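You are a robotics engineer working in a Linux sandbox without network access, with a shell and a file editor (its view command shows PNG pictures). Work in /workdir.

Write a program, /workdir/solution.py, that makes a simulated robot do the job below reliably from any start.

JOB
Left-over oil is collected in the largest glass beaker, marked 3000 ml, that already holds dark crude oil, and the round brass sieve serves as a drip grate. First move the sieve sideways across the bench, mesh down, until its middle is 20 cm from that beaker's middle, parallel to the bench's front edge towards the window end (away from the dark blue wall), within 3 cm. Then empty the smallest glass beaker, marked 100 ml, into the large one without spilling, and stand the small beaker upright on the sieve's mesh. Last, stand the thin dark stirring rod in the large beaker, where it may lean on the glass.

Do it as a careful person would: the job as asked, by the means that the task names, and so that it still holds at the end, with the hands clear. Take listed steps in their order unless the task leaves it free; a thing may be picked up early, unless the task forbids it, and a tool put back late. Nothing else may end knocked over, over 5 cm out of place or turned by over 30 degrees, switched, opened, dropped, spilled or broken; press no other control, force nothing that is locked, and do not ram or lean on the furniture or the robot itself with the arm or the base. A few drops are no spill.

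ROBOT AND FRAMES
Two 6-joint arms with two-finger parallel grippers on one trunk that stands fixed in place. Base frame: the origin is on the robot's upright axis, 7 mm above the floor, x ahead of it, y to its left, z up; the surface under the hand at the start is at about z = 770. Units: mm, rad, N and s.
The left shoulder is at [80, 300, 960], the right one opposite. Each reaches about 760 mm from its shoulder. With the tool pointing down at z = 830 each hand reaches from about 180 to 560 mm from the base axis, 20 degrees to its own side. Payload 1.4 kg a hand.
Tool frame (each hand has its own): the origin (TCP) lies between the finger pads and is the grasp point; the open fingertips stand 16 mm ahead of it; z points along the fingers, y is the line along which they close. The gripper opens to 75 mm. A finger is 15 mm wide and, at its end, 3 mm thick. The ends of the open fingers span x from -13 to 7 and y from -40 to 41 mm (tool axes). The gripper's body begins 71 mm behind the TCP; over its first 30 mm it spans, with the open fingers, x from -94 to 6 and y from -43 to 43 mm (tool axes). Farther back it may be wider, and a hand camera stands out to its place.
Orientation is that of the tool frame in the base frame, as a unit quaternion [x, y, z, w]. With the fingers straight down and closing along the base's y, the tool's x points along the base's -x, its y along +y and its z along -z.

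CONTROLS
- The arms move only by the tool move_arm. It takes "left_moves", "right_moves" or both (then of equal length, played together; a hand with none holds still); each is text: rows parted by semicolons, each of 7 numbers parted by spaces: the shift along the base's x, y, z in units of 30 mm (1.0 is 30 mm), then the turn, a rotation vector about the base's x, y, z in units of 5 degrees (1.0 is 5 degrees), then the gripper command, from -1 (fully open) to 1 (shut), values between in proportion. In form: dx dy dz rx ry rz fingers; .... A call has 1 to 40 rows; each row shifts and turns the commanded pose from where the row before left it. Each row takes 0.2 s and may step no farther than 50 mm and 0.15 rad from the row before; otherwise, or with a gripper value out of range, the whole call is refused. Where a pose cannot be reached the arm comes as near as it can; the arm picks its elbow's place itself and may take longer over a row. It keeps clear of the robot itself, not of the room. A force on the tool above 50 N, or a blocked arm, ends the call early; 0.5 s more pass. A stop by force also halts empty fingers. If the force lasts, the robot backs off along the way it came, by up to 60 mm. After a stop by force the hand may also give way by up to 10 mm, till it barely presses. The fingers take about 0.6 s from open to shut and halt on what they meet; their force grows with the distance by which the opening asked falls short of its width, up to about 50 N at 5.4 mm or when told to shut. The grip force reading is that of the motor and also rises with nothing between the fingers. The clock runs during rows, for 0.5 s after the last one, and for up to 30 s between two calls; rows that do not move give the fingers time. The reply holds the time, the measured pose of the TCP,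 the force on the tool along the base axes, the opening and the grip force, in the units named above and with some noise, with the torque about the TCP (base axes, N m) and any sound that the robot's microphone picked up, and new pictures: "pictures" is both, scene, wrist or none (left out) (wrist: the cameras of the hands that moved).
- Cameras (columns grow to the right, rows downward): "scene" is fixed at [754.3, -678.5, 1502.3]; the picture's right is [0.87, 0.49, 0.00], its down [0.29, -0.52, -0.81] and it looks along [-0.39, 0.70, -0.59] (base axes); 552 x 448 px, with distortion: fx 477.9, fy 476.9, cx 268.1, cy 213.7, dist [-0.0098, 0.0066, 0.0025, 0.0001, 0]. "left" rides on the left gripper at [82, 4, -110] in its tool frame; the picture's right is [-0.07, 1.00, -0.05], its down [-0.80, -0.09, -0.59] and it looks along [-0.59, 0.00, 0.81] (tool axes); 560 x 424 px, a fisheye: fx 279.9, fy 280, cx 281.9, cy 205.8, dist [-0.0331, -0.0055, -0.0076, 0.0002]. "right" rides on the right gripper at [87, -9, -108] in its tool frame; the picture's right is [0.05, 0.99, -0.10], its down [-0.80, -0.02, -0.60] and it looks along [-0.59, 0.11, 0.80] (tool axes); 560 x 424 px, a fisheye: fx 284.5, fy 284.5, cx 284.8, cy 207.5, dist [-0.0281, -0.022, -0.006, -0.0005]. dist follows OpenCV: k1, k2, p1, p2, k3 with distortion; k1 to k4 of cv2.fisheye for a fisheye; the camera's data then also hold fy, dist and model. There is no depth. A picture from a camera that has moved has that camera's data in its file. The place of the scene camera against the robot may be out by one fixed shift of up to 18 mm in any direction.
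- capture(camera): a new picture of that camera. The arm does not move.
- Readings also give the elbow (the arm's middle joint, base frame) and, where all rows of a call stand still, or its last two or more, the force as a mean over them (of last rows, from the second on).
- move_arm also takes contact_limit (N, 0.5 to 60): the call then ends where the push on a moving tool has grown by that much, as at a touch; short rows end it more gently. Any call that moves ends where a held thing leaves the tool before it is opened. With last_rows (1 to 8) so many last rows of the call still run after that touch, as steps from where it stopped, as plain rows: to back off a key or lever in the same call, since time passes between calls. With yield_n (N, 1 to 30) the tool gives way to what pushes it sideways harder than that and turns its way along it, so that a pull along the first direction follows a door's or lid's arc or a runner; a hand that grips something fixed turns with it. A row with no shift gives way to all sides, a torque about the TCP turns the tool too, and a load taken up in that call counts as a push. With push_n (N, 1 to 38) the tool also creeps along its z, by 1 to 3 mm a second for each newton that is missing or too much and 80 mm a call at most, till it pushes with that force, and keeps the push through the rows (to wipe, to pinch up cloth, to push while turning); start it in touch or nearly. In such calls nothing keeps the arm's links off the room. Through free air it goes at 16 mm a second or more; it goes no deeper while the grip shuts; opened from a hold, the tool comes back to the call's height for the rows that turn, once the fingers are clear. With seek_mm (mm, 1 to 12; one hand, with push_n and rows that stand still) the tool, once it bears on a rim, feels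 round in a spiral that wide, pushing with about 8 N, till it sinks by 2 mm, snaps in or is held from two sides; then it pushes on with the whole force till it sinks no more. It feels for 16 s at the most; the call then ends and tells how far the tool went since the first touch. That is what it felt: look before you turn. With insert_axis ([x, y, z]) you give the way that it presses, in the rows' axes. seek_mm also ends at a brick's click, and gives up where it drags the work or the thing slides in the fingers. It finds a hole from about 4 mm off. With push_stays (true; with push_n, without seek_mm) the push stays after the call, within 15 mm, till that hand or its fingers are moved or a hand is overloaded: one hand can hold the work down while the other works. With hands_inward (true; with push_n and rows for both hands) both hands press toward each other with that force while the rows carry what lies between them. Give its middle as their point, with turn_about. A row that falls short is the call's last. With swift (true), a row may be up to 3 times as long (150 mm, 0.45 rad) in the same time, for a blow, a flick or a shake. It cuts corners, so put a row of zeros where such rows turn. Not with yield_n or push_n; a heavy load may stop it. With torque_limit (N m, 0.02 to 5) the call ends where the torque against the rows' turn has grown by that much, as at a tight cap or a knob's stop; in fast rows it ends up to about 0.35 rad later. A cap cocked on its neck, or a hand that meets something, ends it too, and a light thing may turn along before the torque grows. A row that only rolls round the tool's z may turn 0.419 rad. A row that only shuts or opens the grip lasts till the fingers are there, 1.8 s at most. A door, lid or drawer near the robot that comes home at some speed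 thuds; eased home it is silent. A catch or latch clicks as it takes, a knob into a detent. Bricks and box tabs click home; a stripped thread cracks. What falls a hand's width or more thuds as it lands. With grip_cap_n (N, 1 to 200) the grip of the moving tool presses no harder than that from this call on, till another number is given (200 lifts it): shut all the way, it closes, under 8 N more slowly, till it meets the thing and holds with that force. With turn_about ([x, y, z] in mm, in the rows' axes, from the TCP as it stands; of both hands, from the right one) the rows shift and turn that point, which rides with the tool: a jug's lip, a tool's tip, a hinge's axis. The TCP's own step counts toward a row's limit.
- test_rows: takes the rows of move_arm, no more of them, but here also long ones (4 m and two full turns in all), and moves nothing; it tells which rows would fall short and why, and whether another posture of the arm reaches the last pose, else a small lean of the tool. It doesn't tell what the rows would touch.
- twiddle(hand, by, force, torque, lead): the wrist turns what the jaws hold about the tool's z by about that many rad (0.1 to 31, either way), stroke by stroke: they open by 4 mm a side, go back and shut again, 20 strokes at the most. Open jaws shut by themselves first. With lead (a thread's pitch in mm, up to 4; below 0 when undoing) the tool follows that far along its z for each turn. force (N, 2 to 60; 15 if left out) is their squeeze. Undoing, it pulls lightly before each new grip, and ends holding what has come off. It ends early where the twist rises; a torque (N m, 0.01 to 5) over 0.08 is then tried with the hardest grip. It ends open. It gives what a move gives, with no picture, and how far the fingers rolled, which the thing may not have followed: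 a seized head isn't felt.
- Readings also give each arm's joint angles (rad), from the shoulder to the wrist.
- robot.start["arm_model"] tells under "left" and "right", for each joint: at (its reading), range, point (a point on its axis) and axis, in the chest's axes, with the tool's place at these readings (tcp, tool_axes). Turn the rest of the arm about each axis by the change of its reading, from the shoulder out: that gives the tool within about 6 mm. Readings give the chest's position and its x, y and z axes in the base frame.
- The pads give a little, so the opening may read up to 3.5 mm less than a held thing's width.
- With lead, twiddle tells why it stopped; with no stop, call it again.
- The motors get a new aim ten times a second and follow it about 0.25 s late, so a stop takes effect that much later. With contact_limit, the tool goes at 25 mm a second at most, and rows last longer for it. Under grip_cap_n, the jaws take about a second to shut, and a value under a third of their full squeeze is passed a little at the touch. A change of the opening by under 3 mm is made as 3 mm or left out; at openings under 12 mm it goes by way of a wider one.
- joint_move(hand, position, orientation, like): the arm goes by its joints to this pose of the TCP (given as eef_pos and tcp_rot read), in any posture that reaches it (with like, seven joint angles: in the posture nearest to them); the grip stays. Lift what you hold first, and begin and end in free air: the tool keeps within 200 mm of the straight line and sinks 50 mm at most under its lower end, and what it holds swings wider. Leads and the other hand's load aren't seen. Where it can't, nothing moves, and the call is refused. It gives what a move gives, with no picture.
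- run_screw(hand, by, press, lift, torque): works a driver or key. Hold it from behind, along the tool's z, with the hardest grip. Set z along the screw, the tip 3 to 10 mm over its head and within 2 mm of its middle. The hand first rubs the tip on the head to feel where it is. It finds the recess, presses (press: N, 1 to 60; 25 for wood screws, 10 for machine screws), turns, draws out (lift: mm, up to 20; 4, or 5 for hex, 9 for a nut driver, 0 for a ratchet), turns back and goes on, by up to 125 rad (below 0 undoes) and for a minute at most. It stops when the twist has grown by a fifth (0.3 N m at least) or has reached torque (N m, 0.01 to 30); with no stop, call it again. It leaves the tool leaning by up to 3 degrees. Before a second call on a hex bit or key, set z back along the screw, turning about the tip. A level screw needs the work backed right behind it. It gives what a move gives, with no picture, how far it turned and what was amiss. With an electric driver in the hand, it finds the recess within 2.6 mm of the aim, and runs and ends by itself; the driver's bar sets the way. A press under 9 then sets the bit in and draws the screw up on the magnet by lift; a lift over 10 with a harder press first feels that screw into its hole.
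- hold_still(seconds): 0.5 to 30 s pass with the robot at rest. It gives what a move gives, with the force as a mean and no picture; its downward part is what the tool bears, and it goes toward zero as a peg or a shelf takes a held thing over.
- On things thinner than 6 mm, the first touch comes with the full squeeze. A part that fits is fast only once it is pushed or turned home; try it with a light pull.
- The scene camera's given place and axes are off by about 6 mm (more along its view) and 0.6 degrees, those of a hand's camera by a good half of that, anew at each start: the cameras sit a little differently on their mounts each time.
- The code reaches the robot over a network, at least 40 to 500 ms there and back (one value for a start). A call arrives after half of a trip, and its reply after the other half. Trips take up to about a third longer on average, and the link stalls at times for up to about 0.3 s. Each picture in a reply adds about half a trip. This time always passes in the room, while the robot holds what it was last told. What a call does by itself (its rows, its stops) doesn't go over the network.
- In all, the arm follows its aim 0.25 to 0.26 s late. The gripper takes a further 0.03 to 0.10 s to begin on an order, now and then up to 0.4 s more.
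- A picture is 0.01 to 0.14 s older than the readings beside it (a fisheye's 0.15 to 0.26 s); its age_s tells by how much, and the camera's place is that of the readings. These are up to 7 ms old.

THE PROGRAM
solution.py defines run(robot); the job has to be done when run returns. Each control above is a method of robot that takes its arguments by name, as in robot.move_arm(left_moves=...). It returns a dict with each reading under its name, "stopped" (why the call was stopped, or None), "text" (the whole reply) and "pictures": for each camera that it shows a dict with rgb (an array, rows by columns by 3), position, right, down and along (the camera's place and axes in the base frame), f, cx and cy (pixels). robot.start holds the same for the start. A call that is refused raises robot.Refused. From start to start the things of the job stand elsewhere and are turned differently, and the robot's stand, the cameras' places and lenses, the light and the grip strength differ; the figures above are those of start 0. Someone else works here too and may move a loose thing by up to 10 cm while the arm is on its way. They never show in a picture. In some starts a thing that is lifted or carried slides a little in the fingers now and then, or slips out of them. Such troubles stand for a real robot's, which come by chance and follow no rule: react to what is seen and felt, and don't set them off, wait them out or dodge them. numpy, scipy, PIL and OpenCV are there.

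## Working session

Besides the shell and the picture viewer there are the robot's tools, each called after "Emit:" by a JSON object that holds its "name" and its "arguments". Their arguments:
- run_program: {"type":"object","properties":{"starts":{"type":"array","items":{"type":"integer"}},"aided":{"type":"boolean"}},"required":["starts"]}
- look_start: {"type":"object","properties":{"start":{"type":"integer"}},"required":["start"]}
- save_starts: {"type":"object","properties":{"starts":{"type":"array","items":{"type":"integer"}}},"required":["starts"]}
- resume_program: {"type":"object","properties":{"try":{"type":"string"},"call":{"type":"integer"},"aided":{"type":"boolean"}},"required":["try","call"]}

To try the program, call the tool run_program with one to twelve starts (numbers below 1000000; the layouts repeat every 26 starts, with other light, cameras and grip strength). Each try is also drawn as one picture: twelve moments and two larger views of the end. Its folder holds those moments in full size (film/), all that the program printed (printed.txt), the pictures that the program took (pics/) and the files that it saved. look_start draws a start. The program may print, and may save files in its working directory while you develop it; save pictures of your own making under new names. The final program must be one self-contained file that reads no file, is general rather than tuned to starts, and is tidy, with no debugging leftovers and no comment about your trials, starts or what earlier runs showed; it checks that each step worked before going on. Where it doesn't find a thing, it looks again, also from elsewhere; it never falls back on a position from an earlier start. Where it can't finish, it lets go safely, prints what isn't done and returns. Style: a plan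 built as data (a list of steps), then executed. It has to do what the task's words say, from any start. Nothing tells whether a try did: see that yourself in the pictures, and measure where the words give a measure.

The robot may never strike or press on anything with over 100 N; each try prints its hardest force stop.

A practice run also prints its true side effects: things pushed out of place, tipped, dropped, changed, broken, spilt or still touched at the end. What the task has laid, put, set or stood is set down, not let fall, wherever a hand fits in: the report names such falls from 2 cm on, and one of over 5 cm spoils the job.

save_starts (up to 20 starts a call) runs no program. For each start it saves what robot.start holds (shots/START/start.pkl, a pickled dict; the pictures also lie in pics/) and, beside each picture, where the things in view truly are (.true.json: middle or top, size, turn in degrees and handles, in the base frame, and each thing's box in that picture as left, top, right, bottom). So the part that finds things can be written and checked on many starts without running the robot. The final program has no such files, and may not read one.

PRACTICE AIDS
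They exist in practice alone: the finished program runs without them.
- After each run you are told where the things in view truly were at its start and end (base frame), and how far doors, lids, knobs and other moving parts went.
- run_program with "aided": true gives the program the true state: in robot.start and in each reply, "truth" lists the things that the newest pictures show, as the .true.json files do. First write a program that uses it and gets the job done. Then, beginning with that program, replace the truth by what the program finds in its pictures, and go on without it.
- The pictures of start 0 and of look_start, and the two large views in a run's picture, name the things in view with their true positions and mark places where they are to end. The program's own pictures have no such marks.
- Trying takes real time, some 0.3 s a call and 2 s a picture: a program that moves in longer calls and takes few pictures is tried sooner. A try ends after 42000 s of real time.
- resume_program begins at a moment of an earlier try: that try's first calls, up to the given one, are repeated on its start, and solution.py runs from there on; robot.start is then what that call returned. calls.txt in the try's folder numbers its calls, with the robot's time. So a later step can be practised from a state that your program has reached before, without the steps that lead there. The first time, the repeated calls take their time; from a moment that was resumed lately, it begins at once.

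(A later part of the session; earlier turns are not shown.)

```bash
cd /workdir && cat dev/parts/10_geometry.py dev/parts/20_arm.py dev/parts/30_views.py
```

```text
"""Collect left-over oil: move the sieve, empty the small beaker, stand it on the mesh, stow the rod.

The hands first look at the bench from several postures. Its speckled top ties all pictures
together, which gives the bench's height and the errors of the arms and cameras. The things are
then found by their rims and edges, and looked at again just before each grasp. The job itself is
the list PLAN at the end of this file. Units: mm, rad, N; all places are in the base frame.
"""
import contextlib
import copy
import itertools
import math
from collections import Counter, namedtuple

import cv2
import numpy as np
from scipy.optimize import minimize
from scipy.sparse.csgraph import dijkstra
from scipy.spatial.distance import cdist
from scipy.spatial.transform import Rotation

DEG = math.pi / 180
UP = np.array([0.0, 0.0, 1.0])
HANDS = ("left", "right")


class Trouble(Exception):
    """A step cannot go on as planned."""


def first(candidates):
    return next(filter(None, candidates), None)


# ---------------------------------------------------------------------------- geometry

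def turn(vector):
    return cv2.Rodrigues(np.asarray(vector, float))[0]


def turn_of(matrix):
    return Rotation.from_matrix(matrix).as_rotvec()


def about_x(angle):
    c, s = math.cos(angle), math.sin(angle)
    return np.array([[1, 0, 0], [0, c, -s], [0, s, c]])


def about_y(angle):
    c, s = math.cos(angle), math.sin(angle)
    return np.array([[c, 0, s], [0, 1, 0], [-s, 0, c]])


def about_z(angle):
    c, s = math.cos(angle), math.sin(angle)
    return np.array([[c, -s, 0], [s, c, 0], [0, 0, 1]])


def level(angle):
    """The level unit vector (or vectors) with this bearing."""
    return np.stack([np.cos(angle), np.sin(angle), np.zeros_like(angle)], -1)


def bearing(vector):
    return math.atan2(vector[1], vector[0])


def norm(vectors):
    return np.linalg.norm(vectors, axis=-1)


def unit(vectors):
    return vectors / norm(vectors)[..., None]


def at_height(point, z):
    return np.array([point[0], point[1], z])


def apart(a, b):
    """The level distance between two points."""
    return math.hypot(a[0] - b[0], a[1] - b[1])


def ring(count):
    return level(np.arange(count) * 2 * math.pi / count)


def polyline(corners, spacing):
    """Points along the lines through the corners, at most so far apart."""
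    corners = np.asarray(corners, float)
    legs = [np.linspace(a, b, int(norm(b - a) / spacing) + 1, endpoint=False)
            for a, b in zip(corners, corners[1:])]
    return np.vstack(legs + [corners[-1:]])


def attitude(heading, pitch):
    """Tool axes with the fingers pointing so far below level and closing level, camera below."""
    return about_z(heading) @ about_y(math.pi / 2 + pitch)


class Pose(namedtuple("Pose", "p R")):
    """A place p and axes R (as columns)."""

    def __matmul__(self, other):
        return Pose(self.p + self.R @ other.p, self.R @ other.R)

    def inverse(self):
        return Pose(-self.R.T @ self.p, self.R.T)

    def carry(self, points):
        return self.p + np.asarray(points) @ self.R.T

    def shifted(self, shift):
        return Pose(self.p + shift, self.R)

    def toward(self, other, share):
        spin = turn(share * turn_of(other.R @ self.R.T))
        return Pose(self.p + share * (other.p - self.p), spin @ self.R)


def through(*corners):
    """Close poses along the straight ways from each of these poses to the next."""
    poses = [corners[0]]
    for a, b in zip(corners, corners[1:]):
        count = int(max(norm(b.p - a.p), 120 * norm(turn_of(b.R @ a.R.T))) / 8) + 1
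        poses += [a.toward(b, (k + 1) / count) for k in range(count)]
    return poses


# ---------------------------------------------------------------------------- the arm

SHOULDER_OUT, UPPER_ARM, FOREARM, WRIST_LINK = 20.0, 264.0, 252.25, 74.0
ELBOW_STRAIGHT = 0.2402
WRIST_TO_TCP = np.array([44.0, 0.0, 166.3])
JOINT_LOW = np.array([-100, -80, 26, -85, -85, -115]) * DEG
JOINT_HIGH = np.array([100, 112, 168, 85, 85, 115]) * DEG
FRICTION_LAG = np.array([0.22, 0.5, 0.42, 0.6, 0.28, 0.3]) * DEG
LINK_WEIGHTS = np.array([12.0, 9.0, 5.0, 9.0])
FULL_OPEN = 75.0
GRIP_WIDTHS = {"sieve": (0.8, 14), "small": (38, 64), "rod": (1.5, 12)}

# One finger in tool axes, with y counted from the face of its pad.
FINGER_OUTER_EDGE = [(6, 23.3, -70), (6, 23.3, -48), (6, 8.3, -11), (6, 3.3, 16)]
FINGER_BACK_EDGE = [(-2, 0, 16), (-18.4, 0.7, 0), (-51.5, 2.5, -40), (-76, 4, -70)]
FINGER = np.vstack([polyline(FINGER_OUTER_EDGE, 4), polyline(FINGER_BACK_EDGE, 5),
                    polyline([(6, 4, -70), (6, 0, 16)], 4),
                    polyline([(-2, 3.3, 16), (-27, 8.3, -11), (-76, 23.3, -70)], 6)])
PALM = np.vstack([polyline([(6, -43, z), (6, 43, z), (-94, 43, z), (-94, -43, z), (6, -43, z)], 9)
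                  for z in (-64, -90)])
BARREL = polyline([(-44, 0, -100), (-44, 0, -185)], 22)

# What is estimated for each arm, as slices of its error vector, with the expected spread of each.
JOINT_OFFSET, SAG, SHIFT, MOUNT_SHIFT, MOUNT_TURN = (
    slice(0, 6), slice(6, 10), slice(10, 13), slice(13, 16), slice(16, 19))
ARM_SPREAD = np.r_[np.array([0.5, 0.6, 0.6, 2.5, 2.5, 3.5]) * DEG,
                   np.array([0.04, 0.06, 0.25, 0.25]) * DEG, [2.0] * 3, [0.7] * 3, [0.3 * DEG] * 3]
USUAL_SAG = np.array([0.03, 0.03, 0.35, 0.35]) * DEG

Links = namedtuple("Links", "shoulder elbow wrist knuckle plane wrist_axes tool")


class Arm:
    """One arm's kinematics: as its motors read it, and as it truly stands."""

    def __init__(self, name, start):
        self.name = name
        axes = np.array(start["arm_model"][name]["point"]) + start["chest position"]
        self.hub = at_height(axes[0], axes[1][2])
        self.expected = np.zeros(len(ARM_SPREAD))
        self.expected[SAG] = USUAL_SAG
        self.errors = self.expected.copy()
        self.read(start)
        self.home = self.goal = self.q
        self.aim, self.aimed_opening = self.reading, self.opening
        self.lead, self.droop = np.zeros(6), np.zeros(6)
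        self.camera = self.reading.inverse().carry(start["pictures"][name]["position"])
        self.load = None
        self._zero = (None, None)

    def read(self, reply):
        a, side = reply[self.name + "_joint angles"], 1 if self.name == "right" else -1
        self.q = np.array([side * a[0], a[1], a[3], a[4], side * (a[5] - math.pi / 2), side * a[6]])
        self.reading = Pose(np.array(reply[self.name + "_eef_pos"], float),
                            Rotation.from_quat(reply[self.name + "_tcp_rot"]).as_matrix())
        self.opening = reply[self.name + "_grip_width"]
        self.force = np.array(reply[self.name + "_contact_force"], float)

    def posture(self, degrees):
        """Joint readings that are given for the right arm, mirrored for the left."""
        return np.array(degrees) * DEG * (1 if self.name == "right" else [-1, 1, 1, 1, -1, -1])

    def links(self, q):
        plane = about_z(q[0])
        out = plane[:, 0]
        fore = q[1] + q[2] - ELBOW_STRAIGHT
        shoulder = self.hub + SHOULDER_OUT * out
        elbow = shoulder + UPPER_ARM * (math.sin(q[1]) * out + math.cos(q[1]) * UP)
        wrist = elbow + FOREARM * (math.sin(fore) * out + math.cos(fore) * UP)
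        wrist_axes = plane @ about_y(q[1] + q[2] + q[3])
        knuckle = wrist + WRIST_LINK * wrist_axes[:, 2]
        axes = wrist_axes @ about_x(q[4]) @ about_z(q[5])
        return Links(shoulder, elbow, wrist, knuckle, plane, wrist_axes,
                     Pose(knuckle + axes @ WRIST_TO_TCP, axes))

    def _bend(self, q, errors):
        """How far each joint truly stands from its reading: a fixed offset and sag under weight."""
        k = self.links(q)
        joints = np.array([k.shoulder, k.elbow, k.wrist, k.knuckle, k.knuckle + 100 * k.tool.R[:, 2]])
        middles = (joints[:-1] + joints[1:]) / 2
        bend = errors[JOINT_OFFSET].copy()
        for j, axis in enumerate([k.plane[:, 1]] * 3 + [k.wrist_axes[:, 0]]):
            lever = LINK_WEIGHTS[j:] @ (middles[j:] - joints[j]) / 1000
            bend[j + 1] += errors[SAG][j] * (lever[0] * axis[1] - lever[1] * axis[0])
        return bend

    def _shift(self, errors):
        """The readings of the tool's place are zeroed in the starting posture."""
        if self._zero[0] != errors.tobytes():
            bent = self.links(self.home + self._bend(self.home, errors)).tool.p
            self._zero = (errors.tobytes(), errors[SHIFT] + self.links(self.home).tool.p - bent)
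        return self._zero[1]

    def true_links(self, q, errors=None):
        errors = self.errors if errors is None else errors
        k, shift = self.links(q + self._bend(q, errors)), self._shift(errors)
        return Links(k.shoulder + shift, k.elbow + shift, k.wrist + shift, k.knuckle + shift,
                     k.plane, k.wrist_axes, k.tool.shifted(shift))

    @property
    def tool(self):
        """Where the tool truly is now."""
        return self.true_links(self.q).tool.shifted(self.reading.p - self.links(self.q).tool.p)

    def joints_for(self, pose, leeway=0.0):
        """The joint readings that truly put the tool at this pose, or None."""
        knuckle = pose.p - self._shift(self.errors) - pose.R @ WRIST_TO_TCP - self.hub
        swing = bearing(knuckle)
        axes = about_z(-swing) @ pose.R
        yaw = -math.asin(max(-1.0, min(1.0, axes[1, 2])))
        pitch = math.atan2(axes[0, 2], axes[2, 2]) % (2 * math.pi)
        out = math.hypot(knuckle[0], knuckle[1]) - SHOULDER_OUT - WRIST_LINK * math.sin(pitch)
        up = knuckle[2] - WRIST_LINK * math.cos(pitch)
        cosine = (out ** 2 + up ** 2 - UPPER_ARM ** 2 - FOREARM ** 2) / (2 * UPPER_ARM * FOREARM)
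        if abs(cosine) > 1:
            return None
        fold = math.acos(cosine)
        lean = math.atan2(out, up) - math.atan2(FOREARM * math.sin(fold), UPPER_ARM + FOREARM * cosine)
        rolled = about_x(-yaw) @ about_y(-pitch) @ axes
        elbow = fold + ELBOW_STRAIGHT
        q = np.array([swing, lean, elbow, pitch - lean - elbow, yaw, bearing(rolled[:, 0])])
        if (q < JOINT_LOW - 0.2).any() or (q > JOINT_HIGH + 0.2).any():
            return None
        q -= self._bend(q, self.errors)
        return q if np.minimum(q - JOINT_LOW, JOINT_HIGH - q).min() >= leeway else None

    def row_to(self, q):
        """The row of move_arm toward this posture; it leads by what friction and the load hold back."""
        step = q - self.goal
        self.lead += np.clip(np.sign(step) * FRICTION_LAG - self.lead, -2 * abs(step), 2 * abs(step))
        aim = self.links(q + self.lead + self.droop).tool
        row = [*(aim.p - self.aim.p) / 30, *turn_of(aim.R @ self.aim.R.T) / (5 * DEG),
               1 - 2 * min(self.aimed_opening / FULL_OPEN, 1)]
        self.goal, self.aim = q, aim
        return " ".join("%.5f" % value for value in row)

    def relax(self):
        """Make the posture that the arm has reached its goal, so that it presses on nothing."""
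        self.goal, self.lead, self.droop = self.q, np.zeros(6), np.zeros(6)

    def grips(self, load):
        narrowest, widest = GRIP_WIDTHS[load.name]
        return narrowest < self.opening < widest

    def parts(self, q, opening, load=None):
        """The arm's shape by name: convex parts, each as points and the radius around them."""
        k = self.true_links(q)
        finger = FINGER + [0, opening / 2, 0]
        housing = self.camera + [6, 0, -9]
        motor = k.knuckle - 70 * k.wrist_axes[:, 0]
        parts = {
            "finger": (k.tool.carry(finger), 0),
            "thumb": (k.tool.carry(finger * [1, -1, 1]), 0),
            "palm": (k.tool.carry(PALM), 1),
            "barrel": (k.tool.carry(BARREL), 31),
            "camera": (k.tool.carry(housing + [[0, -5, 0], [0, 5, 0]]), 16),
            "stalk": (k.tool.carry(np.linspace([-20, 0, housing[2]], housing, 12)), 6),
            "motor": (np.array([k.wrist, (k.wrist + motor) / 2, motor]), 42),
            "forearm": (np.linspace(k.elbow, k.wrist, 8), 42),
            "upper arm": (np.linspace(k.shoulder, k.elbow, 7)[1:], 42),
        }
        if load:
            parts["load"] = ((k.tool @ load.hold.inverse()).carry(load.shape), 0)
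        return parts


# ---------------------------------------------------------------------------- pictures

def blur(image, sigma):
    return cv2.GaussianBlur(image, (0, 0), sigma)


def sample(image, pixels):
    """The image's values at any array of pixel places; zero outside of it."""
    flat = pixels.reshape(-1, pixels.shape[-2], 2).astype(np.float32)
    values = cv2.remap(image, flat[..., 0], flat[..., 1], cv2.INTER_LINEAR)
    return values.reshape(pixels.shape[:-1] + image.shape[2:])


class View:
    """One picture with its lens, and the best estimate of where it was taken from."""

    def __init__(self, name, picture, arms):
        self.name = name
        self.rgb = np.asarray(picture["rgb"])[..., :3].astype(np.float32)
        self.light = np.log(self.rgb.mean(2) + 8)
        self.focal = np.array([picture["f"], picture.get("fy", picture["f"])])
        self.middle = np.array([picture["cx"], picture["cy"]])
        self.dist = np.asarray(picture.get("dist", np.zeros(5)), float)
        self.fisheye = picture.get("model") == "fisheye"
        axes = np.array([picture["right"], picture["down"], picture["along"]]).T
        self.given = Pose(np.array(picture["position"], float), Rotation.from_matrix(axes).as_matrix())
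        self.pose = self.given
        self.arm = arms.get(name)
        self.postures = {arm: (arm.q, arm.opening) for arm in arms.values()}
        self.play = np.zeros(6)
        self.clear = None

    def project(self, points, pose=None):
        pose = pose or self.pose
        x, y, z = np.moveaxis((np.asarray(points, float) - pose.p) @ pose.R, -1, 0)
        k = self.dist
        if self.fisheye:
            off = np.maximum(np.hypot(x, y), 1e-9)
            angle = np.arctan2(off, z)
            a2 = np.minimum(angle ** 2, 1.5)
            gain = angle * (1 + a2 * (k[0] + a2 * (k[1] + a2 * (k[2] + a2 * k[3])))) / off
            return np.stack([x * gain, y * gain], -1) * self.focal + self.middle
        x, y = x / np.maximum(z, 1), y / np.maximum(z, 1)
        r2 = np.minimum(x * x + y * y, 2)
        gain = 1 + r2 * (k[0] + r2 * (k[1] + r2 * k[4]))
        bent = [x * gain + 2 * k[2] * x * y + k[3] * (r2 + 2 * x * x),
                y * gain + 2 * k[3] * x * y + k[2] * (r2 + 2 * y * y)]
        return np.stack(bent, -1) * self.focal + self.middle

    def mask_robot(self):
        """Mark the pixels that show the room, not the robot or the lens's dark corners."""
        height, width = self.light.shape
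        clear = np.ones((height, width), np.uint8)
        for arm, (q, opening) in self.postures.items():
            for name, (points, radius) in arm.parts(q, opening).items():
                if arm is self.arm and name not in ("finger", "thumb", "palm", "barrel"):
                    continue
                points = points[(points - self.pose.p) @ self.pose.R[:, 2] > radius + 5]
                if len(points):
                    pixels = self.project(points[:, None] + radius * ring(8) @ self.pose.R.T)
                    pixels = np.clip(pixels.reshape(-1, 2), -2000, 2000).astype(np.int32)
                    cv2.fillConvexPoly(clear, cv2.convexHull(pixels), 0)
        if self.fisheye:
            rows, columns = np.ogrid[:height, :width]
            outer = np.hypot(columns - self.middle[0], rows - self.middle[1]) > 0.48 * width
            clear[outer & (blur(self.rgb.max(2), 1.5) < 14)] = 0
        self.clear = cv2.erode(clear, np.ones((7, 7), np.uint8), borderValue=0).astype(np.float32)


class Grid:
    """A square raster on level planes, onto which pictures are laid out as seen from above."""

    def __init__(self, low, high, step):
        self.low, self.step = np.asarray(low, float)[:2], step
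        self.xy = np.stack(np.meshgrid(np.arange(low[0], high[0], step),
                                       np.arange(low[1], high[1], step), indexing="ij"), -1)

    @classmethod
    def around(cls, middle, reach, step):
        return cls(middle[:2] - reach, middle[:2] + reach, step)

    def pixels(self, view, z):
        return view.project(np.dstack([self.xy, np.full(self.xy.shape[:2], z)]))


WORK_AREA = Grid((150, -620), (980, 620), 2.0)


def speckle(view, z):
    """The picture's fine pattern laid out on the bench, with even contrast."""
    pixels = WORK_AREA.pixels(view, z)
    shrink = view.focal[0] * WORK_AREA.step / (2 * max(view.pose.p[2] - z, 60))
    flat = sample(blur(view.light, max(0.3, 0.35 * shrink)), pixels)
    fine = blur(flat, 1.0) - blur(flat, 3.5)
    seen = cv2.erode(sample(view.clear, pixels), np.ones((5, 5), np.uint8))
    return seen * fine / (np.sqrt(blur(fine * fine, 4)) + 0.004)


def match_speckle(first, second, reach, half=12):
    """Places (x, y, x, y) where patches of one laid-out picture are found again in the other."""
    reach, pitch = int(reach / WORK_AREA.step), 22 if reach > 40 else 16
    found = []
    for i, j in itertools.product(range(half, first.shape[0] - half, pitch),
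                                  range(half, first.shape[1] - half, pitch)):
        patch = first[i - half:i + half + 1, j - half:j + half + 1]
        top, left = max(0, i - half - reach), max(0, j - half - reach)
        field = second[top:i + half + reach + 1, left:j + half + reach + 1]
        energy = float((patch * patch).sum())
        if energy < 0.3 * patch.size or not field.any():
            continue
        fit = cv2.matchTemplate(field, patch, cv2.TM_CCORR) / energy
        _, best, _, (b, a) = cv2.minMaxLoc(fit)
        if not (0 < a < fit.shape[0] - 1 and 0 < b < fit.shape[1] - 1):
            continue
        twin = field[a:a + 2 * half + 1, b:b + 2 * half + 1]
        if best < max(0.35, 0.6 * math.sqrt((twin * twin).sum() / energy)):
            continue
        m = fit[a - 1:a + 2, b - 1:b + 2]
        cross = (m[2, 2] + m[0, 0] - m[2, 0] - m[0, 2]) / 4
        curve = np.array([[m[2, 1] + m[0, 1] - 2 * best, cross], [cross, m[1, 2] + m[1, 0] - 2 * best]])
        if np.linalg.eigvalsh(curve)[1] < -0.05:
            fine = np.linalg.solve(curve, [(m[0, 1] - m[2, 1]) / 2, (m[1, 0] - m[1, 2]) / 2])
            found.append([i, j, top + a + half + fine[0], left + b + half + fine[1]])
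    found = np.reshape(found, (-1, 4)) * WORK_AREA.step + np.tile(WORK_AREA.low, 2)
    if len(found) < 10:
        return found[:0]
    warp, agree = cv2.findHomography(found[:, :2], found[:, 2:], cv2.RANSAC, 2.5)
    return found[agree[:, 0] > 0] if warp is not None and agree.sum() >= 10 else found[:0]


def mount_shift(views):
    """How far a hand's camera sits from its given place, from the outline of its open fingers."""
    view = views[0]
    q, opening = view.postures[view.arm]
    mount = view.arm.links(q).tool.inverse() @ view.given
    light = blur(np.mean([v.light for v in views], 0), 0.6)
    outline = np.vstack([polyline(FINGER_OUTER_EDGE[1:], 3), polyline(FINGER_BACK_EDGE[:3], 3)[:-5]])
    outline = np.array([(outline + [0, opening / 2, 0]) * [1, side, 1] for side in (1, -1)])
    along = unit(np.gradient(view.project(outline, mount), axis=1))
    outward = along[..., ::-1] * np.array([[[-1, 1]], [[1, -1]]])

    def contrast(shifts, gap):
        pixels = view.project(outline - shifts[:, None, None], mount)
        step = sample(light, pixels + gap * outward) - sample(light, pixels - gap * outward)
        return np.tanh(step / 0.6).mean((1, 2))

    best = np.zeros(3)
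    for spacing, count, gap in ((1.5, 9, 2.5), (0.5, 4, 1.2), (0.15, 4, 1.0)):
        steps = np.arange(-count, count + 1) * spacing
        shifts = best + np.array(list(itertools.product(steps, repeat=3)))
        best = shifts[np.argmax(contrast(shifts, gap))]
    return best


# ---------------------------------------------------------------------------- calibration

SCENE_SPREAD = np.r_[[10.0] * 3, [0.45 * DEG] * 3]
PLAY_SPREAD = np.r_[[0.6] * 3, [0.15 * DEG] * 3]
BENCH_SPREAD = np.array([80.0])
HAND_OVER_BENCH = 90.0

Tie = namedtuple("Tie", "first second first_rays second_rays")


class Calibration:
    """Fits the arms' and cameras' errors and the bench's height to the speckle seen in all views."""

    def __init__(self, arms):
        self.arms = arms
        self.scene_errors = np.zeros(6)
        self.first_guess = np.array([min(arm.reading.p[2] for arm in arms.values()) - HAND_OVER_BENCH])
        self.height = self.first_guess.copy()
        self.ties = []
        self.references = {}

    @property
    def bench(self):
        return float(self.height[0])

    def camera_pose(self, view):
        if view.arm is None:
            return Pose(view.given.p + self.scene_errors[:3], turn(self.scene_errors[3:]) @ view.given.R)
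        arm, q = view.arm, view.postures[view.arm][0]
        slack = Pose(arm.errors[MOUNT_SHIFT] + view.play[:3], turn(arm.errors[MOUNT_TURN] + view.play[3:]))
        return arm.true_links(q).tool @ slack @ arm.links(q).tool.inverse() @ view.given

    def place(self, view):
        view.pose = self.camera_pose(view)
        view.mask_robot()

    def survey(self, views):
        """Calibrate from scratch; tells whether both hands' pictures are tied to each other."""
        for arm in self.arms.values():
            shift = mount_shift([view for view in views if view.arm is arm])
            arm.expected[MOUNT_SHIFT] = arm.errors[MOUNT_SHIFT] = shift
        pairs = [(a, b) for a, b in itertools.combinations(views, 2) if a.arm or b.arm]
        for reach, mixed in ((70, False), (70, True), (16, True), (8, True)):
            for view in views:
                self.place(view)
            flat = {view: speckle(view, self.bench) for view in views}
            ties = [self._tie(a, b, flat[a], flat[b], reach) for a, b in pairs if mixed or a.arm is b.arm]
            self.ties = [tie for tie in ties if tie]
            self._adjust(8)
        for view in views:
            self.place(view)
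        self.references = {view: speckle(view, self.bench) for view in views}
        across = [tie for tie in self.ties if {tie.first.name, tie.second.name} == set(HANDS)]
        return sum(len(tie.first_rays) for tie in across) > 150

    def add(self, view):
        """Place a new picture, and refine the calibration by it where it shows enough of the bench."""
        self.place(view)
        if view.arm is None or not self.references:
            return
        flat = speckle(view, self.bench)
        nearest = sorted(self.references, key=lambda other: norm(other.pose.p - view.pose.p))[:3]
        ties = [self._tie(view, other, flat, speckle(other, self.bench), 16) for other in nearest]
        if any(ties):
            self.ties += [tie for tie in ties if tie]
            self._adjust(2)
            self.place(view)

    def _tie(self, first, second, first_flat, second_flat, reach):
        found = match_speckle(first_flat, second_flat, reach)
        if not len(found):
            return None
        z = np.full((len(found), 1), self.bench)
        return Tie(first, second, unit(np.c_[found[:, :2], z] - first.pose.p) @ first.pose.R,
                   unit(np.c_[found[:, 2:], z] - second.pose.p) @ second.pose.R)

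    def _landing(self, view, rays):
        """Where rays meet the bench, and how that moves with the camera's shift and turn."""
        rays = rays @ view.pose.R.T
        legs = rays * ((self.bench - view.pose.p[2]) / rays[:, 2:])
        by_shift = np.zeros((len(rays), 2, 3))
        by_shift[:, :, :2] = np.eye(2)
        by_shift[:, :, 2] = -rays[:, :2] / rays[:, 2:]
        return view.pose.p[:2] + legs[:, :2], np.dstack([by_shift, np.cross(legs[:, None], by_shift)])

    def _sensitivity(self, view, start, count):
        """How the camera's shift (against the bench) and turn follow from all the unknowns."""
        rates = np.zeros((6, count))
        rates[2, start[id(self.height)]] = -1
        for values in (view.arm.errors, view.play) if view.arm else (self.scene_errors,):
            for k, value in enumerate(values):
                values[k] = value + 1e-5
                moved = self.camera_pose(view)
                values[k] = value
                spin = moved.R @ view.pose.R.T
                rates[:, start[id(values)] + k] = np.r_[moved.p - view.pose.p,
                                                        spin[2, 1], spin[0, 2], spin[1, 0]] / 1e-5
        return rates

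    def _adjust(self, rounds):
        """Robust Gauss-Newton steps that make tied rays meet on the bench."""
        views = list(dict.fromkeys(view for tie in self.ties for view in tie[:2]))
        blocks = [(self.height, self.first_guess, BENCH_SPREAD), (self.scene_errors, 0, SCENE_SPREAD)]
        blocks += [(arm.errors, arm.expected, ARM_SPREAD) for arm in self.arms.values()]
        blocks += [(view.play, 0, PLAY_SPREAD) for view in views if view.arm]
        ends = np.cumsum([len(block[0]) for block in blocks])
        start = {id(block[0]): end - len(block[0]) for block, end in zip(blocks, ends)}
        spread = np.concatenate([block[2] for block in blocks])
        for _ in range(rounds):
            for view in views:
                view.pose = self.camera_pose(view)
            rates = {view: self._sensitivity(view, start, len(spread)) * spread for view in views}
            normal = np.eye(len(spread))
            pull = np.concatenate([values - usual for values, usual, _ in blocks]) / spread
            landings = [self._landing(t.first, t.first_rays) + self._landing(t.second, t.second_rays)
                        for t in self.ties]
            typical = max(1.0, 2 * np.median([np.median(norm(a - b)) for a, _, b, _ in landings] or [0]))
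            for tie, (here, by_first, there, by_second) in zip(self.ties, landings):
                miss = here - there
                weight = np.repeat(1 / (1 + (norm(miss) / typical) ** 2), 2)
                slope = np.dstack([by_first, -by_second]).reshape(-1, 12)
                heights = tie.first.pose.p[2] + tie.second.pose.p[2] - 2 * self.bench
                slope[:, [2, 8]] -= miss.reshape(-1, 1) / heights  # shrinking the room must not pay
                both = np.vstack([rates[tie.first], rates[tie.second]])
                normal += both.T @ (slope.T * weight @ slope) @ both
                pull += both.T @ (slope.T @ (weight * miss.ravel()))
            step = np.linalg.solve(normal, pull) * spread
            for (values, _, _), change in zip(blocks, np.split(step, ends[:-1])):
                values -= change
        for view in views + list(self.references):
            view.pose = self.camera_pose(view)
```

```bash
cd /workdir && cat dev/parts/40_finding.py dev/parts/50_room.py
```

```text
# ---------------------------------------------------------------------------- finding things

Edge = namedtuple("Edge", "inward offset")


class Round(namedtuple("Round", "top radius")):
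    """An open round thing, by the middle and the radius of its rim."""

    @property
    def middle(self):
        return self.top

    def gaps(self, points):
        offsets = points - self.top
        return np.hypot(norm(offsets[:, :2]) - self.radius, np.maximum(offsets[:, 2], 0))


class Rod(namedtuple("Rod", "near far")):
    """The two ends of the rod's axis."""

    @property
    def middle(self):
        return (self.near + self.far) / 2

    @property
    def length(self):
        return norm(self.far - self.near)

    @property
    def along(self):
        return unit(self.far - self.near)

    def gaps(self, points):
        offsets, along = points - self.near, self.along
        return norm(offsets - np.outer(np.clip(offsets @ along, 0, self.length), along)) - ROD_RADIUS


# Ranges in which the radius and the height of each round thing are sought.
SIZES = {"sieve": ((65, 82), (40, 50)), "large": ((70, 87), (180, 230)), "small": ((23, 29), (63, 81))}
ROD_RADIUS, ROD_LENGTHS = 3.4, (170, 230)
MESH_HEIGHT, FLOOR_HEIGHT = 4.5, 5.0
EDGE_DOUBT = 15.0
SEARCHED = (200, -560), (920, 560)
LEAST_SCORE, LEAST_STREAK, OIL_DARKNESS = 0.28, 0.28, 0.68


def brass(view):
    """For each pixel, how much its colour is that of brass, from 0 to 1."""
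    logs = np.log(blur(view.rgb, 0.6) + 4)
    logs -= logs.mean(2, keepdims=True)
    red, green, blue = np.moveaxis(logs - np.median(logs[view.clear > 0], 0), -1, 0)
    yellow = (red + green) / 2 - blue
    orange = (red - green) / np.maximum(yellow, 0.1)
    return np.clip((yellow - 0.2) / 0.4, 0, 1) * np.clip((0.6 - orange) / 0.2, 0, 1)


def gleam(view, distance):
    """For each pixel, how much it stands out as a bright line as wide as a glass rim that far off."""
    width = max(0.7, 1.1 * view.focal[0] / distance)
    return np.tanh((blur(view.light, width) - blur(view.light, 2.5 * width)) / 0.07)


def seen_mean(views, values, points, least=0.3):
    """The mean of values(view) over the points that the views show; it fades if they show few."""
    weights = [sample(view.clear, view.project(points)) for view in views]
    total = sum((values(view) * weight).sum() for view, weight in zip(views, weights))
    return total / (np.sum(weights) + least * len(points))


def climb(score, guess, steps):
    """The nearby arguments at which the score is highest."""
    corners = guess + np.vstack([np.zeros(len(guess)), np.diag(steps)])
    options = {"initial_simplex": corners, "xatol": 0.05, "fatol": 1e-4, "maxfev": 400}
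    return minimize(lambda x: -score(x), guess, method="Nelder-Mead", options=options).x


def circle_kernel(radius, step):
    size = int(radius / step) + 3
    rows, columns = np.ogrid[-size:size + 1, -size:size + 1]
    kernel = np.maximum(0, 1 - abs(np.hypot(rows, columns) - radius / step))
    return (kernel / kernel.sum()).astype(np.float32)


def best_circle(views, images, grid, heights, radii, halo=0):
    """The level circle along which the images are highest (and, with a halo, low around it)."""
    best = (-1, None)
    for z in heights:
        pixels = [grid.pixels(view, z) for view in views]
        total = sum(sample(images[view] * view.clear, at) for view, at in zip(views, pixels))
        seen = sum(sample(view.clear, at) for view, at in zip(views, pixels))

        def mean_around(radius):
            kernel = circle_kernel(radius, grid.step)
            sums = [cv2.filter2D(a, -1, kernel, borderType=cv2.BORDER_CONSTANT) for a in (total, seen)]
            return sums[0] / (sums[1] + 0.3 * len(views))

        for radius in radii:
            score = mean_around(radius)
            if halo:
                score -= (mean_around(radius + halo) + mean_around(10)) / 3
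            cell = np.unravel_index(np.argmax(score), score.shape)
            if score[cell] > best[0]:
                best = (score[cell], Round(at_height(grid.xy[cell], z), radius))
    return best[1]


def find_round(name, views, bench, grid, known=None):
    """The sieve or a beaker within the grid and how well it shows; a known one keeps its size."""
    circle = ring(72)
    radii, heights = SIZES[name]
    radii = [known.radius] if known else np.arange(*radii, 2.0)
    heights = [known.top[2]] if known else bench + np.arange(*heights, 5.0 if name == "sieve" else 2.5)
    if name == "sieve":
        images = {view: brass(view) for view in views}
        rough = best_circle(views, images, grid, heights, radii, halo=45)
    else:
        middle = at_height(grid.xy.mean((0, 1)), heights[0])
        images = {view: gleam(view, norm(view.pose.p - middle)) for view in views}
        rough = best_circle(views, images, grid, heights, radii)
        images = {view: gleam(view, norm(view.pose.p - rough.top)) for view in views}

    def outline(view, top, radius):
        """Brass ends at the rim's far half and at the foot's near half."""
        far = circle @ (top - view.pose.p) > -radius
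        middles = np.where(far[:, None], top, at_height(top, bench))
        pixels = view.project(middles + radius * circle)
        outward = 1.5 * unit(view.project(middles + (radius + 1) * circle) - pixels)
        return sample(images[view], pixels - outward) - sample(images[view], pixels + outward)

    def shape(x):
        return Round(at_height(x, known.top[2]), known.radius) if known else Round(x[:3], x[3])

    def score(x):
        top, radius = shape(x)
        rim = top + radius * circle
        if name == "sieve":
            return seen_mean(views, lambda view: outline(view, top, radius), rim)
        return seen_mean(views, lambda view: sample(images[view], view.project(rim)), rim)

    def refined(guess):
        if name == "sieve":
            spread = [np.arange(-18, 19, 3)] * 2 + [[0], np.arange(0, 13, 3)]
            guess = max((guess + shift for shift in itertools.product(*spread[:len(guess)])), key=score)
        return climb(score, guess, np.full(len(guess), 1.5))

    guesses = [rough.top[:2], known.top[:2]] if known else [np.r_[rough.top, rough.radius]]
    best = max(map(refined, guesses), key=score)
    return shape(best), score(best)


def laid_out_light(views, grid, z):
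    """The mean of the pictures' brightness on a level plane, each less its slow changes."""
    total, count = 0, 0.2
    for view in views:
        pixels = grid.pixels(view, z)
        light, seen = sample(view.light, pixels), sample(view.clear, pixels)
        slow = blur(light * seen, 15) / (blur(seen, 15) + 1e-3)
        total, count = total + seen * np.clip(light - slow, -0.6, 0.6), count + seen
    return total / count


def bare_bench(views, bench):
    """For each cell of the work area, how well the views agree on the bench's speckle there."""
    flats = np.array([speckle(view, bench) for view in views])
    squares = (flats ** 2).sum(0)
    others = ((flats != 0).sum(0) - 1).astype(np.float32)
    return blur(flats.sum(0) ** 2 - squares, 3) / (blur(squares * others, 3) + 0.3)


def best_lines(image, grid, angles, length, response):
    """Middles and directions of the stretches along which the image responds most, best first."""
    size, found = max(image.shape), []
    centre, new_centre = (np.array(image.shape) - 1) / 2, np.full(2, (size - 1) / 2)
    for angle in angles:
        axes = about_z(angle)[:2, :2]
        warp = np.c_[axes[::-1, ::-1], (centre - axes @ new_centre)[::-1]]
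        turned = cv2.warpAffine(image, warp, (size, size), flags=cv2.INTER_LINEAR | cv2.WARP_INVERSE_MAP)
        score = cv2.blur(response(cv2.blur(turned, (1, 9))), (1, int(length / grid.step)))
        cell = np.unravel_index(np.argmax(score), score.shape)
        found.append((score[cell], grid.low + grid.step * (centre + axes @ (cell - new_centre)), level(angle)))
    peaks = [line for k, line in enumerate(found) if line[0] == max(f[0] for f in found[max(0, k - 6):k + 7])]
    return [line[1:] for line in sorted(peaks, key=lambda line: -line[0])]


def find_edge(views, bench):
    """The bench's front edge: a long step to brighter at the near border of the bare top."""
    def brighter_beyond(image):
        return np.clip(np.roll(image, 2, 1) - np.roll(image, -2, 1), -0.3, 0.3)

    views = [view for view in views if view.arm]
    bare = (blur(bare_bench(views, bench), 4) > 0.45).astype(np.float32)
    image = laid_out_light(views, WORK_AREA, bench) * blur(cv2.dilate(bare, np.ones((31, 31))), 5)
    middle, along = best_lines(image, WORK_AREA, np.arange(25, 155, 0.5) * DEG, 600, brighter_beyond)[0]
    inward = np.cross(along, UP)
    return Edge(inward, middle @ inward[:2])


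def across(view, points, along, offset):
    """The pixels of points on a rod's axis, and of those so far to either side as the view sees it."""
    aside = offset * unit(np.cross(along, points - view.pose.p))
    return view.project(np.array([points, points + aside, points - aside]))


def rod_score(views, near, far, edge=None, full_contrast=0.5):
    """How clearly a dark line with like ground on both sides shows; not before the edge, if given."""
    points, along = np.linspace(near, far, 60), unit(far - near)
    counts = points @ edge.inward > edge.offset + EDGE_DOUBT if edge else True

    def darkness(view):
        rays = points - view.pose.p
        beside = 1.4 * ROD_RADIUS + 1.5 * norm(rays)[:, None] / view.focal[0]
        inner = sample(view.light, across(view, points, along, 0.6 * ROD_RADIUS)).mean(0)
        sides = sample(view.rgb, across(view, points, along, beside)[1:]) + 8
        ratio = cv2.blur(np.log(sides[0] / sides[1]), (1, 9))
        alike = 1 / (1 + (norm(ratio - 0.7 * ratio.mean(1, keepdims=True)) / 0.2) ** 4)
        broadside = np.minimum(3 * norm(np.cross(unit(rays), along)), 1) ** 2
        return counts * alike * broadside * np.tanh((np.log(sides.mean(2).min(0)) - inner) / full_contrast)

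    return seen_mean(views, darkness, points)


def rod_sightings(views, rod, edge):
    """How well each view by itself shows the rod within a few millimetres of this place, best first."""
    shifts = np.outer([-3, -1.5, 0, 1.5, 3], np.cross(UP, rod.along))
    return sorted((max(rod_score([view], rod.near + shift, rod.far + shift, edge, 0.2) for shift in shifts)
                   for view in views), reverse=True)


def rod_evidence(views, points):
    """For each point on a line through the rod's middle, how much speaks for the rod being there."""
    evidence = np.zeros(len(points))
    for view in views:
        pixels = across(view, points, points[-1] - points[0], 2.2 * ROD_RADIUS)
        colours, seen = np.log(sample(view.rgb, pixels) + 8), sample(view.clear, pixels[0])
        body = (norm(points - points.mean(0)) < 60) & (seen > 0.5)
        if body.sum() > 15:
            off = colours - np.median(colours[0, body], 0)
            grey = off.mean(-1)
            alike = np.exp(-(grey / 0.4) ** 2 - (norm(off - grey[..., None]) / 0.2) ** 2)
            ridge = np.clip(np.prod(colours[1:] - colours[0], 0).mean(-1) / 0.12 - 0.1, 0, 1)
            own = np.maximum(alike[0] - alike[1:].mean(0), ridge)
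            sharpness = view.focal[0] / norm(points - view.pose.p)
            evidence += seen * sharpness * (own - 0.4 * (1 - alike[1:].mean(0)) - 0.02)
    return evidence


def find_rod(views, bench, edge, grid, known=None):
    """The rod as it lies on the bench, and how well it shows; a known one keeps its length."""
    z = bench + ROD_RADIUS

    def darker_than_sides(image):
        return np.clip(np.minimum(np.roll(image, 4, 1), np.roll(image, -4, 1)) - image, -0.5, 0.5)

    def refined(middle, along):
        ends, aside = at_height(middle, z) + np.outer([-60, 60], along), np.cross(UP, along)
        shifts = climb(lambda x: rod_score(views, *(ends + np.outer(x, aside)), edge), np.zeros(2), [1.5, 1.5])
        return Rod(*(ends + np.outer(shifts, aside)))

    def certainty(rod):
        """One view confirms the known place; it takes two to show a new one."""
        unmoved = known and (norm(np.cross(rod - known.middle, known.along)) < 10).all()
        return rod_sightings(views, rod, edge)[0 if unmoved else 1]

    on_bench = grid.xy @ edge.inward[:2] > edge.offset + EDGE_DOUBT
    lines = best_lines(laid_out_light(views, grid, z) * on_bench, grid, np.arange(-90, 90, 1.5) * DEG,
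                       ROD_LENGTHS[0] - 30, darker_than_sides)[:4]
    if known:
        lines.append((known.middle + 20 * known.along * (known.along @ edge.inward), level(bearing(known.along))))
    core = max((refined(*line) for line in lines), key=lambda rod: rod_score(views, *rod, edge) + certainty(rod))
    points = core.middle + np.outer(np.arange(-170, 171), core.along)
    evidence = rod_evidence(views, points)
    if known:
        evidence[points @ edge.inward < edge.offset + 4] *= 0.2
    total = np.cumsum(evidence)
    lengths = [round(known.length)] if known else range(*ROD_LENGTHS)
    length = max(lengths, key=lambda n: (total[n:] - total[:-n]).max())
    begin = np.argmax(total[length:] - total[:-length])
    ends = sorted(points[[begin, begin + length]], key=lambda end: norm(end[:2]))
    return Rod(*ends), certainty(core)


def find_standing_rod(views, earlier, bench, large, length):
    """The rod in the large beaker, as a streak that earlier pictures from the same places lack, or None."""
    floor, inner = at_height(large.top, bench + FLOOR_HEIGHT), large.radius - 2 * ROD_RADIUS
    feet = np.vstack([r * ring(int(r / 1.5) + 1) for r in np.linspace(0, inner, 8)])
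    spans = (inner * ring(90) - feet[:, None]).reshape(-1, 3)
    spans[:, 2] = np.sqrt(length ** 2 - norm(spans) ** 2)
    feet = floor + np.repeat(feet, 90, 0)
    points = feet[:, None] + spans[:, None] * np.linspace(0.45, 0.98, 20)[:, None]
    score = np.zeros(len(points))
    for view in views:
        before = first(other for other in earlier[::-1] if norm(other.pose.p - view.pose.p) < 20)
        if before:
            then, now = (gleam(v, norm(view.pose.p - large.top) / 1.6) for v in (before, view))
            then = sample(np.dstack([before.clear, cv2.erode(then, None), cv2.dilate(then, None)]),
                          before.project(points)).T
            now = sample(np.dstack([view.clear, now]), view.project(points)).T
            novelty = abs(now[1] - np.clip(now[1], then[1], then[2]))
            change = (np.minimum(novelty, 0.4) * now[0] * then[0]).mean(0)
            score += change - np.median(change)
    best = np.argmax(score)
    return Rod(feet[best], feet[best] + spans[best]) if score[best] > LEAST_STREAK else None


def find_hold(views, arm):
    """How the load sits in the fingers now: the small beaker may have sunk in them."""
    (name, hold, shape), tool = arm.load, arm.tool
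    if name != "small":
        return hold
    circle = shape[0, 0] * ring(48)
    rings = np.vstack([circle + shape[-1, 2] * UP, 0.96 * circle + 2 * UP])
    images = {view: gleam(view, norm(view.pose.p - tool.p)) for view in views}

    def score(trial):
        points = (tool @ trial.inverse()).carry(rings)
        return seen_mean(views, lambda view: sample(images[view], view.project(points)), points)

    best = max((hold.shifted(sunk * UP) for sunk in range(-6, 26)), key=score)
    return best if score(best) > 0.15 + 1.3 * max(score(hold), 0) else hold


def holds_oil(view):
    """Whether the beaker in this camera's hand is much darker near its foot than near its rim."""
    pose, shape = view.arm.tool @ view.arm.load.hold.inverse(), view.arm.load.shape
    radius, height = shape[0, 0], shape[-1, 2]
    band = np.array([(-0.8 * radius, y, z) for y in range(-14, 15, 2) for z in range(0, 11, 2)])
    low, high = (np.median(sample(view.light, view.project(pose.carry(band + share * height * UP))))
                 for share in (0.09, 0.7))
    return math.exp(low - high) < OIL_DARKNESS


# ---------------------------------------------------------------------------- keeping clear

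PLATFORM_FRONT, PLATFORM_TOP = 165.0, 862.0
NIMBLE_PARTS = ("finger", "thumb", "load")
NIMBLE_MARGIN, BULKY_MARGIN, TRAVEL_MARGIN = 4.0, 9.0, 22.0
ZONE_MARGINS, ZONE_HEIGHTS = np.array([90.0, 330.0, 125.0]), np.array([230.0, 230.0, 600.0])
REST = (-30, -35, 100, 65, -20, -60)

# A thing in the hand: the tool's pose and the thing's outline, in axes that stand on its foot.
Load = namedtuple("Load", "name hold shape")


class Room:
    """What is known of the bench and the things on it, and ways that keep clear of them."""

    def __init__(self, arms, bench, edge, things):
        self.arms, self.bench, self.edge, self.things = arms, bench, edge, things
        self.zone = np.full(3, -np.inf)
        self.foreseen, self.doubt = False, 0.0
        self._idle = {}
        self.widen_zone()

    def _zone_axes(self):
        aside = np.cross(UP, self.edge.inward)
        return np.array([-aside, aside, self.edge.inward]).T

    def widen_zone(self):
        """Other things may stand anywhere but around the job's own: to the right, left and behind."""
        reached = np.array([thing.middle for thing in self.things.values()]) @ self._zone_axes()
        self.zone = np.maximum(self.zone, reached.max(0) + ZONE_MARGINS)

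    def foresee(self, doubt=0.0, **things):
        """The room with the idle hand at rest and these things moved or (None) gone.

        The doubt, in mm and degrees, is the leeway that ways in it have to keep.
        """
        room = copy.copy(self)
        room.foreseen, room.doubt = True, self.doubt + doubt
        room.things = {name: thing for name, thing in {**self.things, **things}.items() if thing}
        room.widen_zone()
        return room

    def within(self, point, name):
        return apart(point, self.things[name].top) < self.things[name].radius

    def carried(self, load):
        """The names of the things that go along with a load."""
        if load and load.name == "sieve" and self.within(self.things["small"].top, "sieve"):
            return ["sieve", "small"]
        return [load.name] if load else []

    def receive(self, arm):
        """Take over the thing that has left this hand, on whatever lies under it."""
        (name, hold, shape), arm.load, arm.droop = arm.load, None, np.zeros(6)
        pose = arm.tool @ hold.inverse()
        if name == "rod":
            rod = Rod(*pose.carry(shape[[0, -1]]))
            if not self.within(rod.near, "large"):
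                middle, half = at_height(rod.middle, self.bench + ROD_RADIUS), rod.length / 2
                rod = Rod(*(middle + np.outer([-half, half], level(bearing(rod.along)))))
            self.things[name] = rod
        else:
            ground = self.bench + MESH_HEIGHT * (name == "small" and self.within(pose.p, "sieve"))
            self.things[name] = Round(at_height(pose.p, ground + shape[-1, 2]), shape[0, 0])

    def _idle_arm(self, arm):
        """The other arm, as balls."""
        other = next(a for a in self.arms.values() if a is not arm)
        q = other.posture(REST) if self.foreseen and not other.load else other.q
        if q.tobytes() not in self._idle:
            balls = [np.insert(points[::1 + len(points) // 9], 3, max(radius, 25), 1)
                     for points, radius in other.parts(q, other.opening, other.load).values()]
            self._idle[q.tobytes()] = np.vstack(balls)
        return self._idle[q.tobytes()]

    def clearance(self, arm, q, opening, load=None, grounded=False):
        """The least room to spare around the arm; if grounded, fingers and load may touch the bench."""
        parts = arm.parts(q, opening, load)
        points = np.vstack([part[0] for part in parts.values()])
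        counts = [len(part[0]) for part in parts.values()]
        nimble = np.repeat([name in NIMBLE_PARTS for name in parts], counts)
        needed = np.repeat([part[1] for part in parts.values()], counts) + np.where(nimble, NIMBLE_MARGIN, BULKY_MARGIN)
        balls, height = self._idle_arm(arm), points[:, 2] - self.bench
        before_edge = self.edge.offset - points @ self.edge.inward
        carried = self.carried(load)
        gaps = [thing.gaps(points) for name, thing in self.things.items() if name not in carried]
        gaps += [np.where(nimble & grounded, np.inf, np.maximum(height, before_edge)),
                 np.maximum(np.maximum(self.zone - points @ self._zone_axes(),
                                       height[:, None] - ZONE_HEIGHTS).min(1), before_edge + 30),
                 np.maximum(points[:, 2] - PLATFORM_TOP, points[:, 0] - PLATFORM_FRONT),
                 (cdist(points, balls[:, :3]) - balls[:, 3]).min(1)]
        return (np.min(gaps, 0) - needed).min()

    def trace(self, arm, corners, opening, load=None, grounded=False):
        """Postures that take the load, or else the tool, straight through these poses, or None."""
        def posture(pose):
            q = arm.joints_for(pose @ load.hold if load else pose, self.doubt * DEG)
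            return None if q is None or self.clearance(arm, q, opening, load, grounded) < self.doubt else q

        if any(posture(pose) is None for pose in corners[::-1]):
            return None
        poses = through(*corners)
        way = list(itertools.takewhile(lambda q: q is not None, map(posture, poses)))
        return way if len(way) == len(poses) else None

    def route(self, arm, start, goal, opening, load=None):
        """A short, roomy way between two postures that keeps a beaker or sieve upright, or None."""
        ends = [(arm.true_links(q).tool, self.clearance(arm, q, opening, load)) for q in (start, goal)]

        def roomy(q, care):
            tool = arm.true_links(q).tool
            if load and load.name != "rod":
                upright = [(pose.R @ load.hold.R.T)[2, 2] for pose in (tool, ends[0][0], ends[1][0])]
                if upright[0] < min(upright[1:]) - 0.008:
                    return False
            eased = [spare - 2 + 0.15 * care * norm(tool.p - end.p) for end, spare in ends]
            return self.clearance(arm, q, opening, load) >= min(care * TRAVEL_MARGIN, *eased)

        def waypoints():
            for where, how in ((0, 0), (1, 1), (0.5, 0.5), (0, 0.5), (1, 0.5), (0, 1), (1, 0)):
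                place, axes = (arm.true_links(start + share * (goal - start)).tool for share in (where, how))
                for rise, back in itertools.product((0, 60, 130, 220, 320), (-70, 0, 70, 150)):
                    shift = rise * UP - back * level(bearing(place.p - arm.hub))
                    yield arm.joints_for(Pose(place.p + shift, axes.R))

        for care in (1.0, 0.5, 0.1):
            nodes = np.array([start, goal] + [q for q in waypoints() if q is not None and roomy(q, care)])
            lengths, passable = cdist(nodes, nodes) + 0.2, set()
            for _ in range(400):
                before, path = dijkstra(lengths, indices=0, return_predecessors=True)[1], [1]
                while path[0] > 0:
                    path.insert(0, before[path[0]])
                if path[0] < 0:
                    break
                untried = [leg for leg in zip(path, path[1:]) if leg not in passable]
                if not untried:
                    return list(polyline(nodes[path], 0.02))
                for a, b in untried:
                    way = polyline(nodes[[a, b]], 0.02)
                    if all(roomy(q, care) for q in itertools.chain(way[3::8], way)):
                        passable.add((a, b))
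                    else:
                        lengths[a, b] = lengths[b, a] = np.inf
        return None
```

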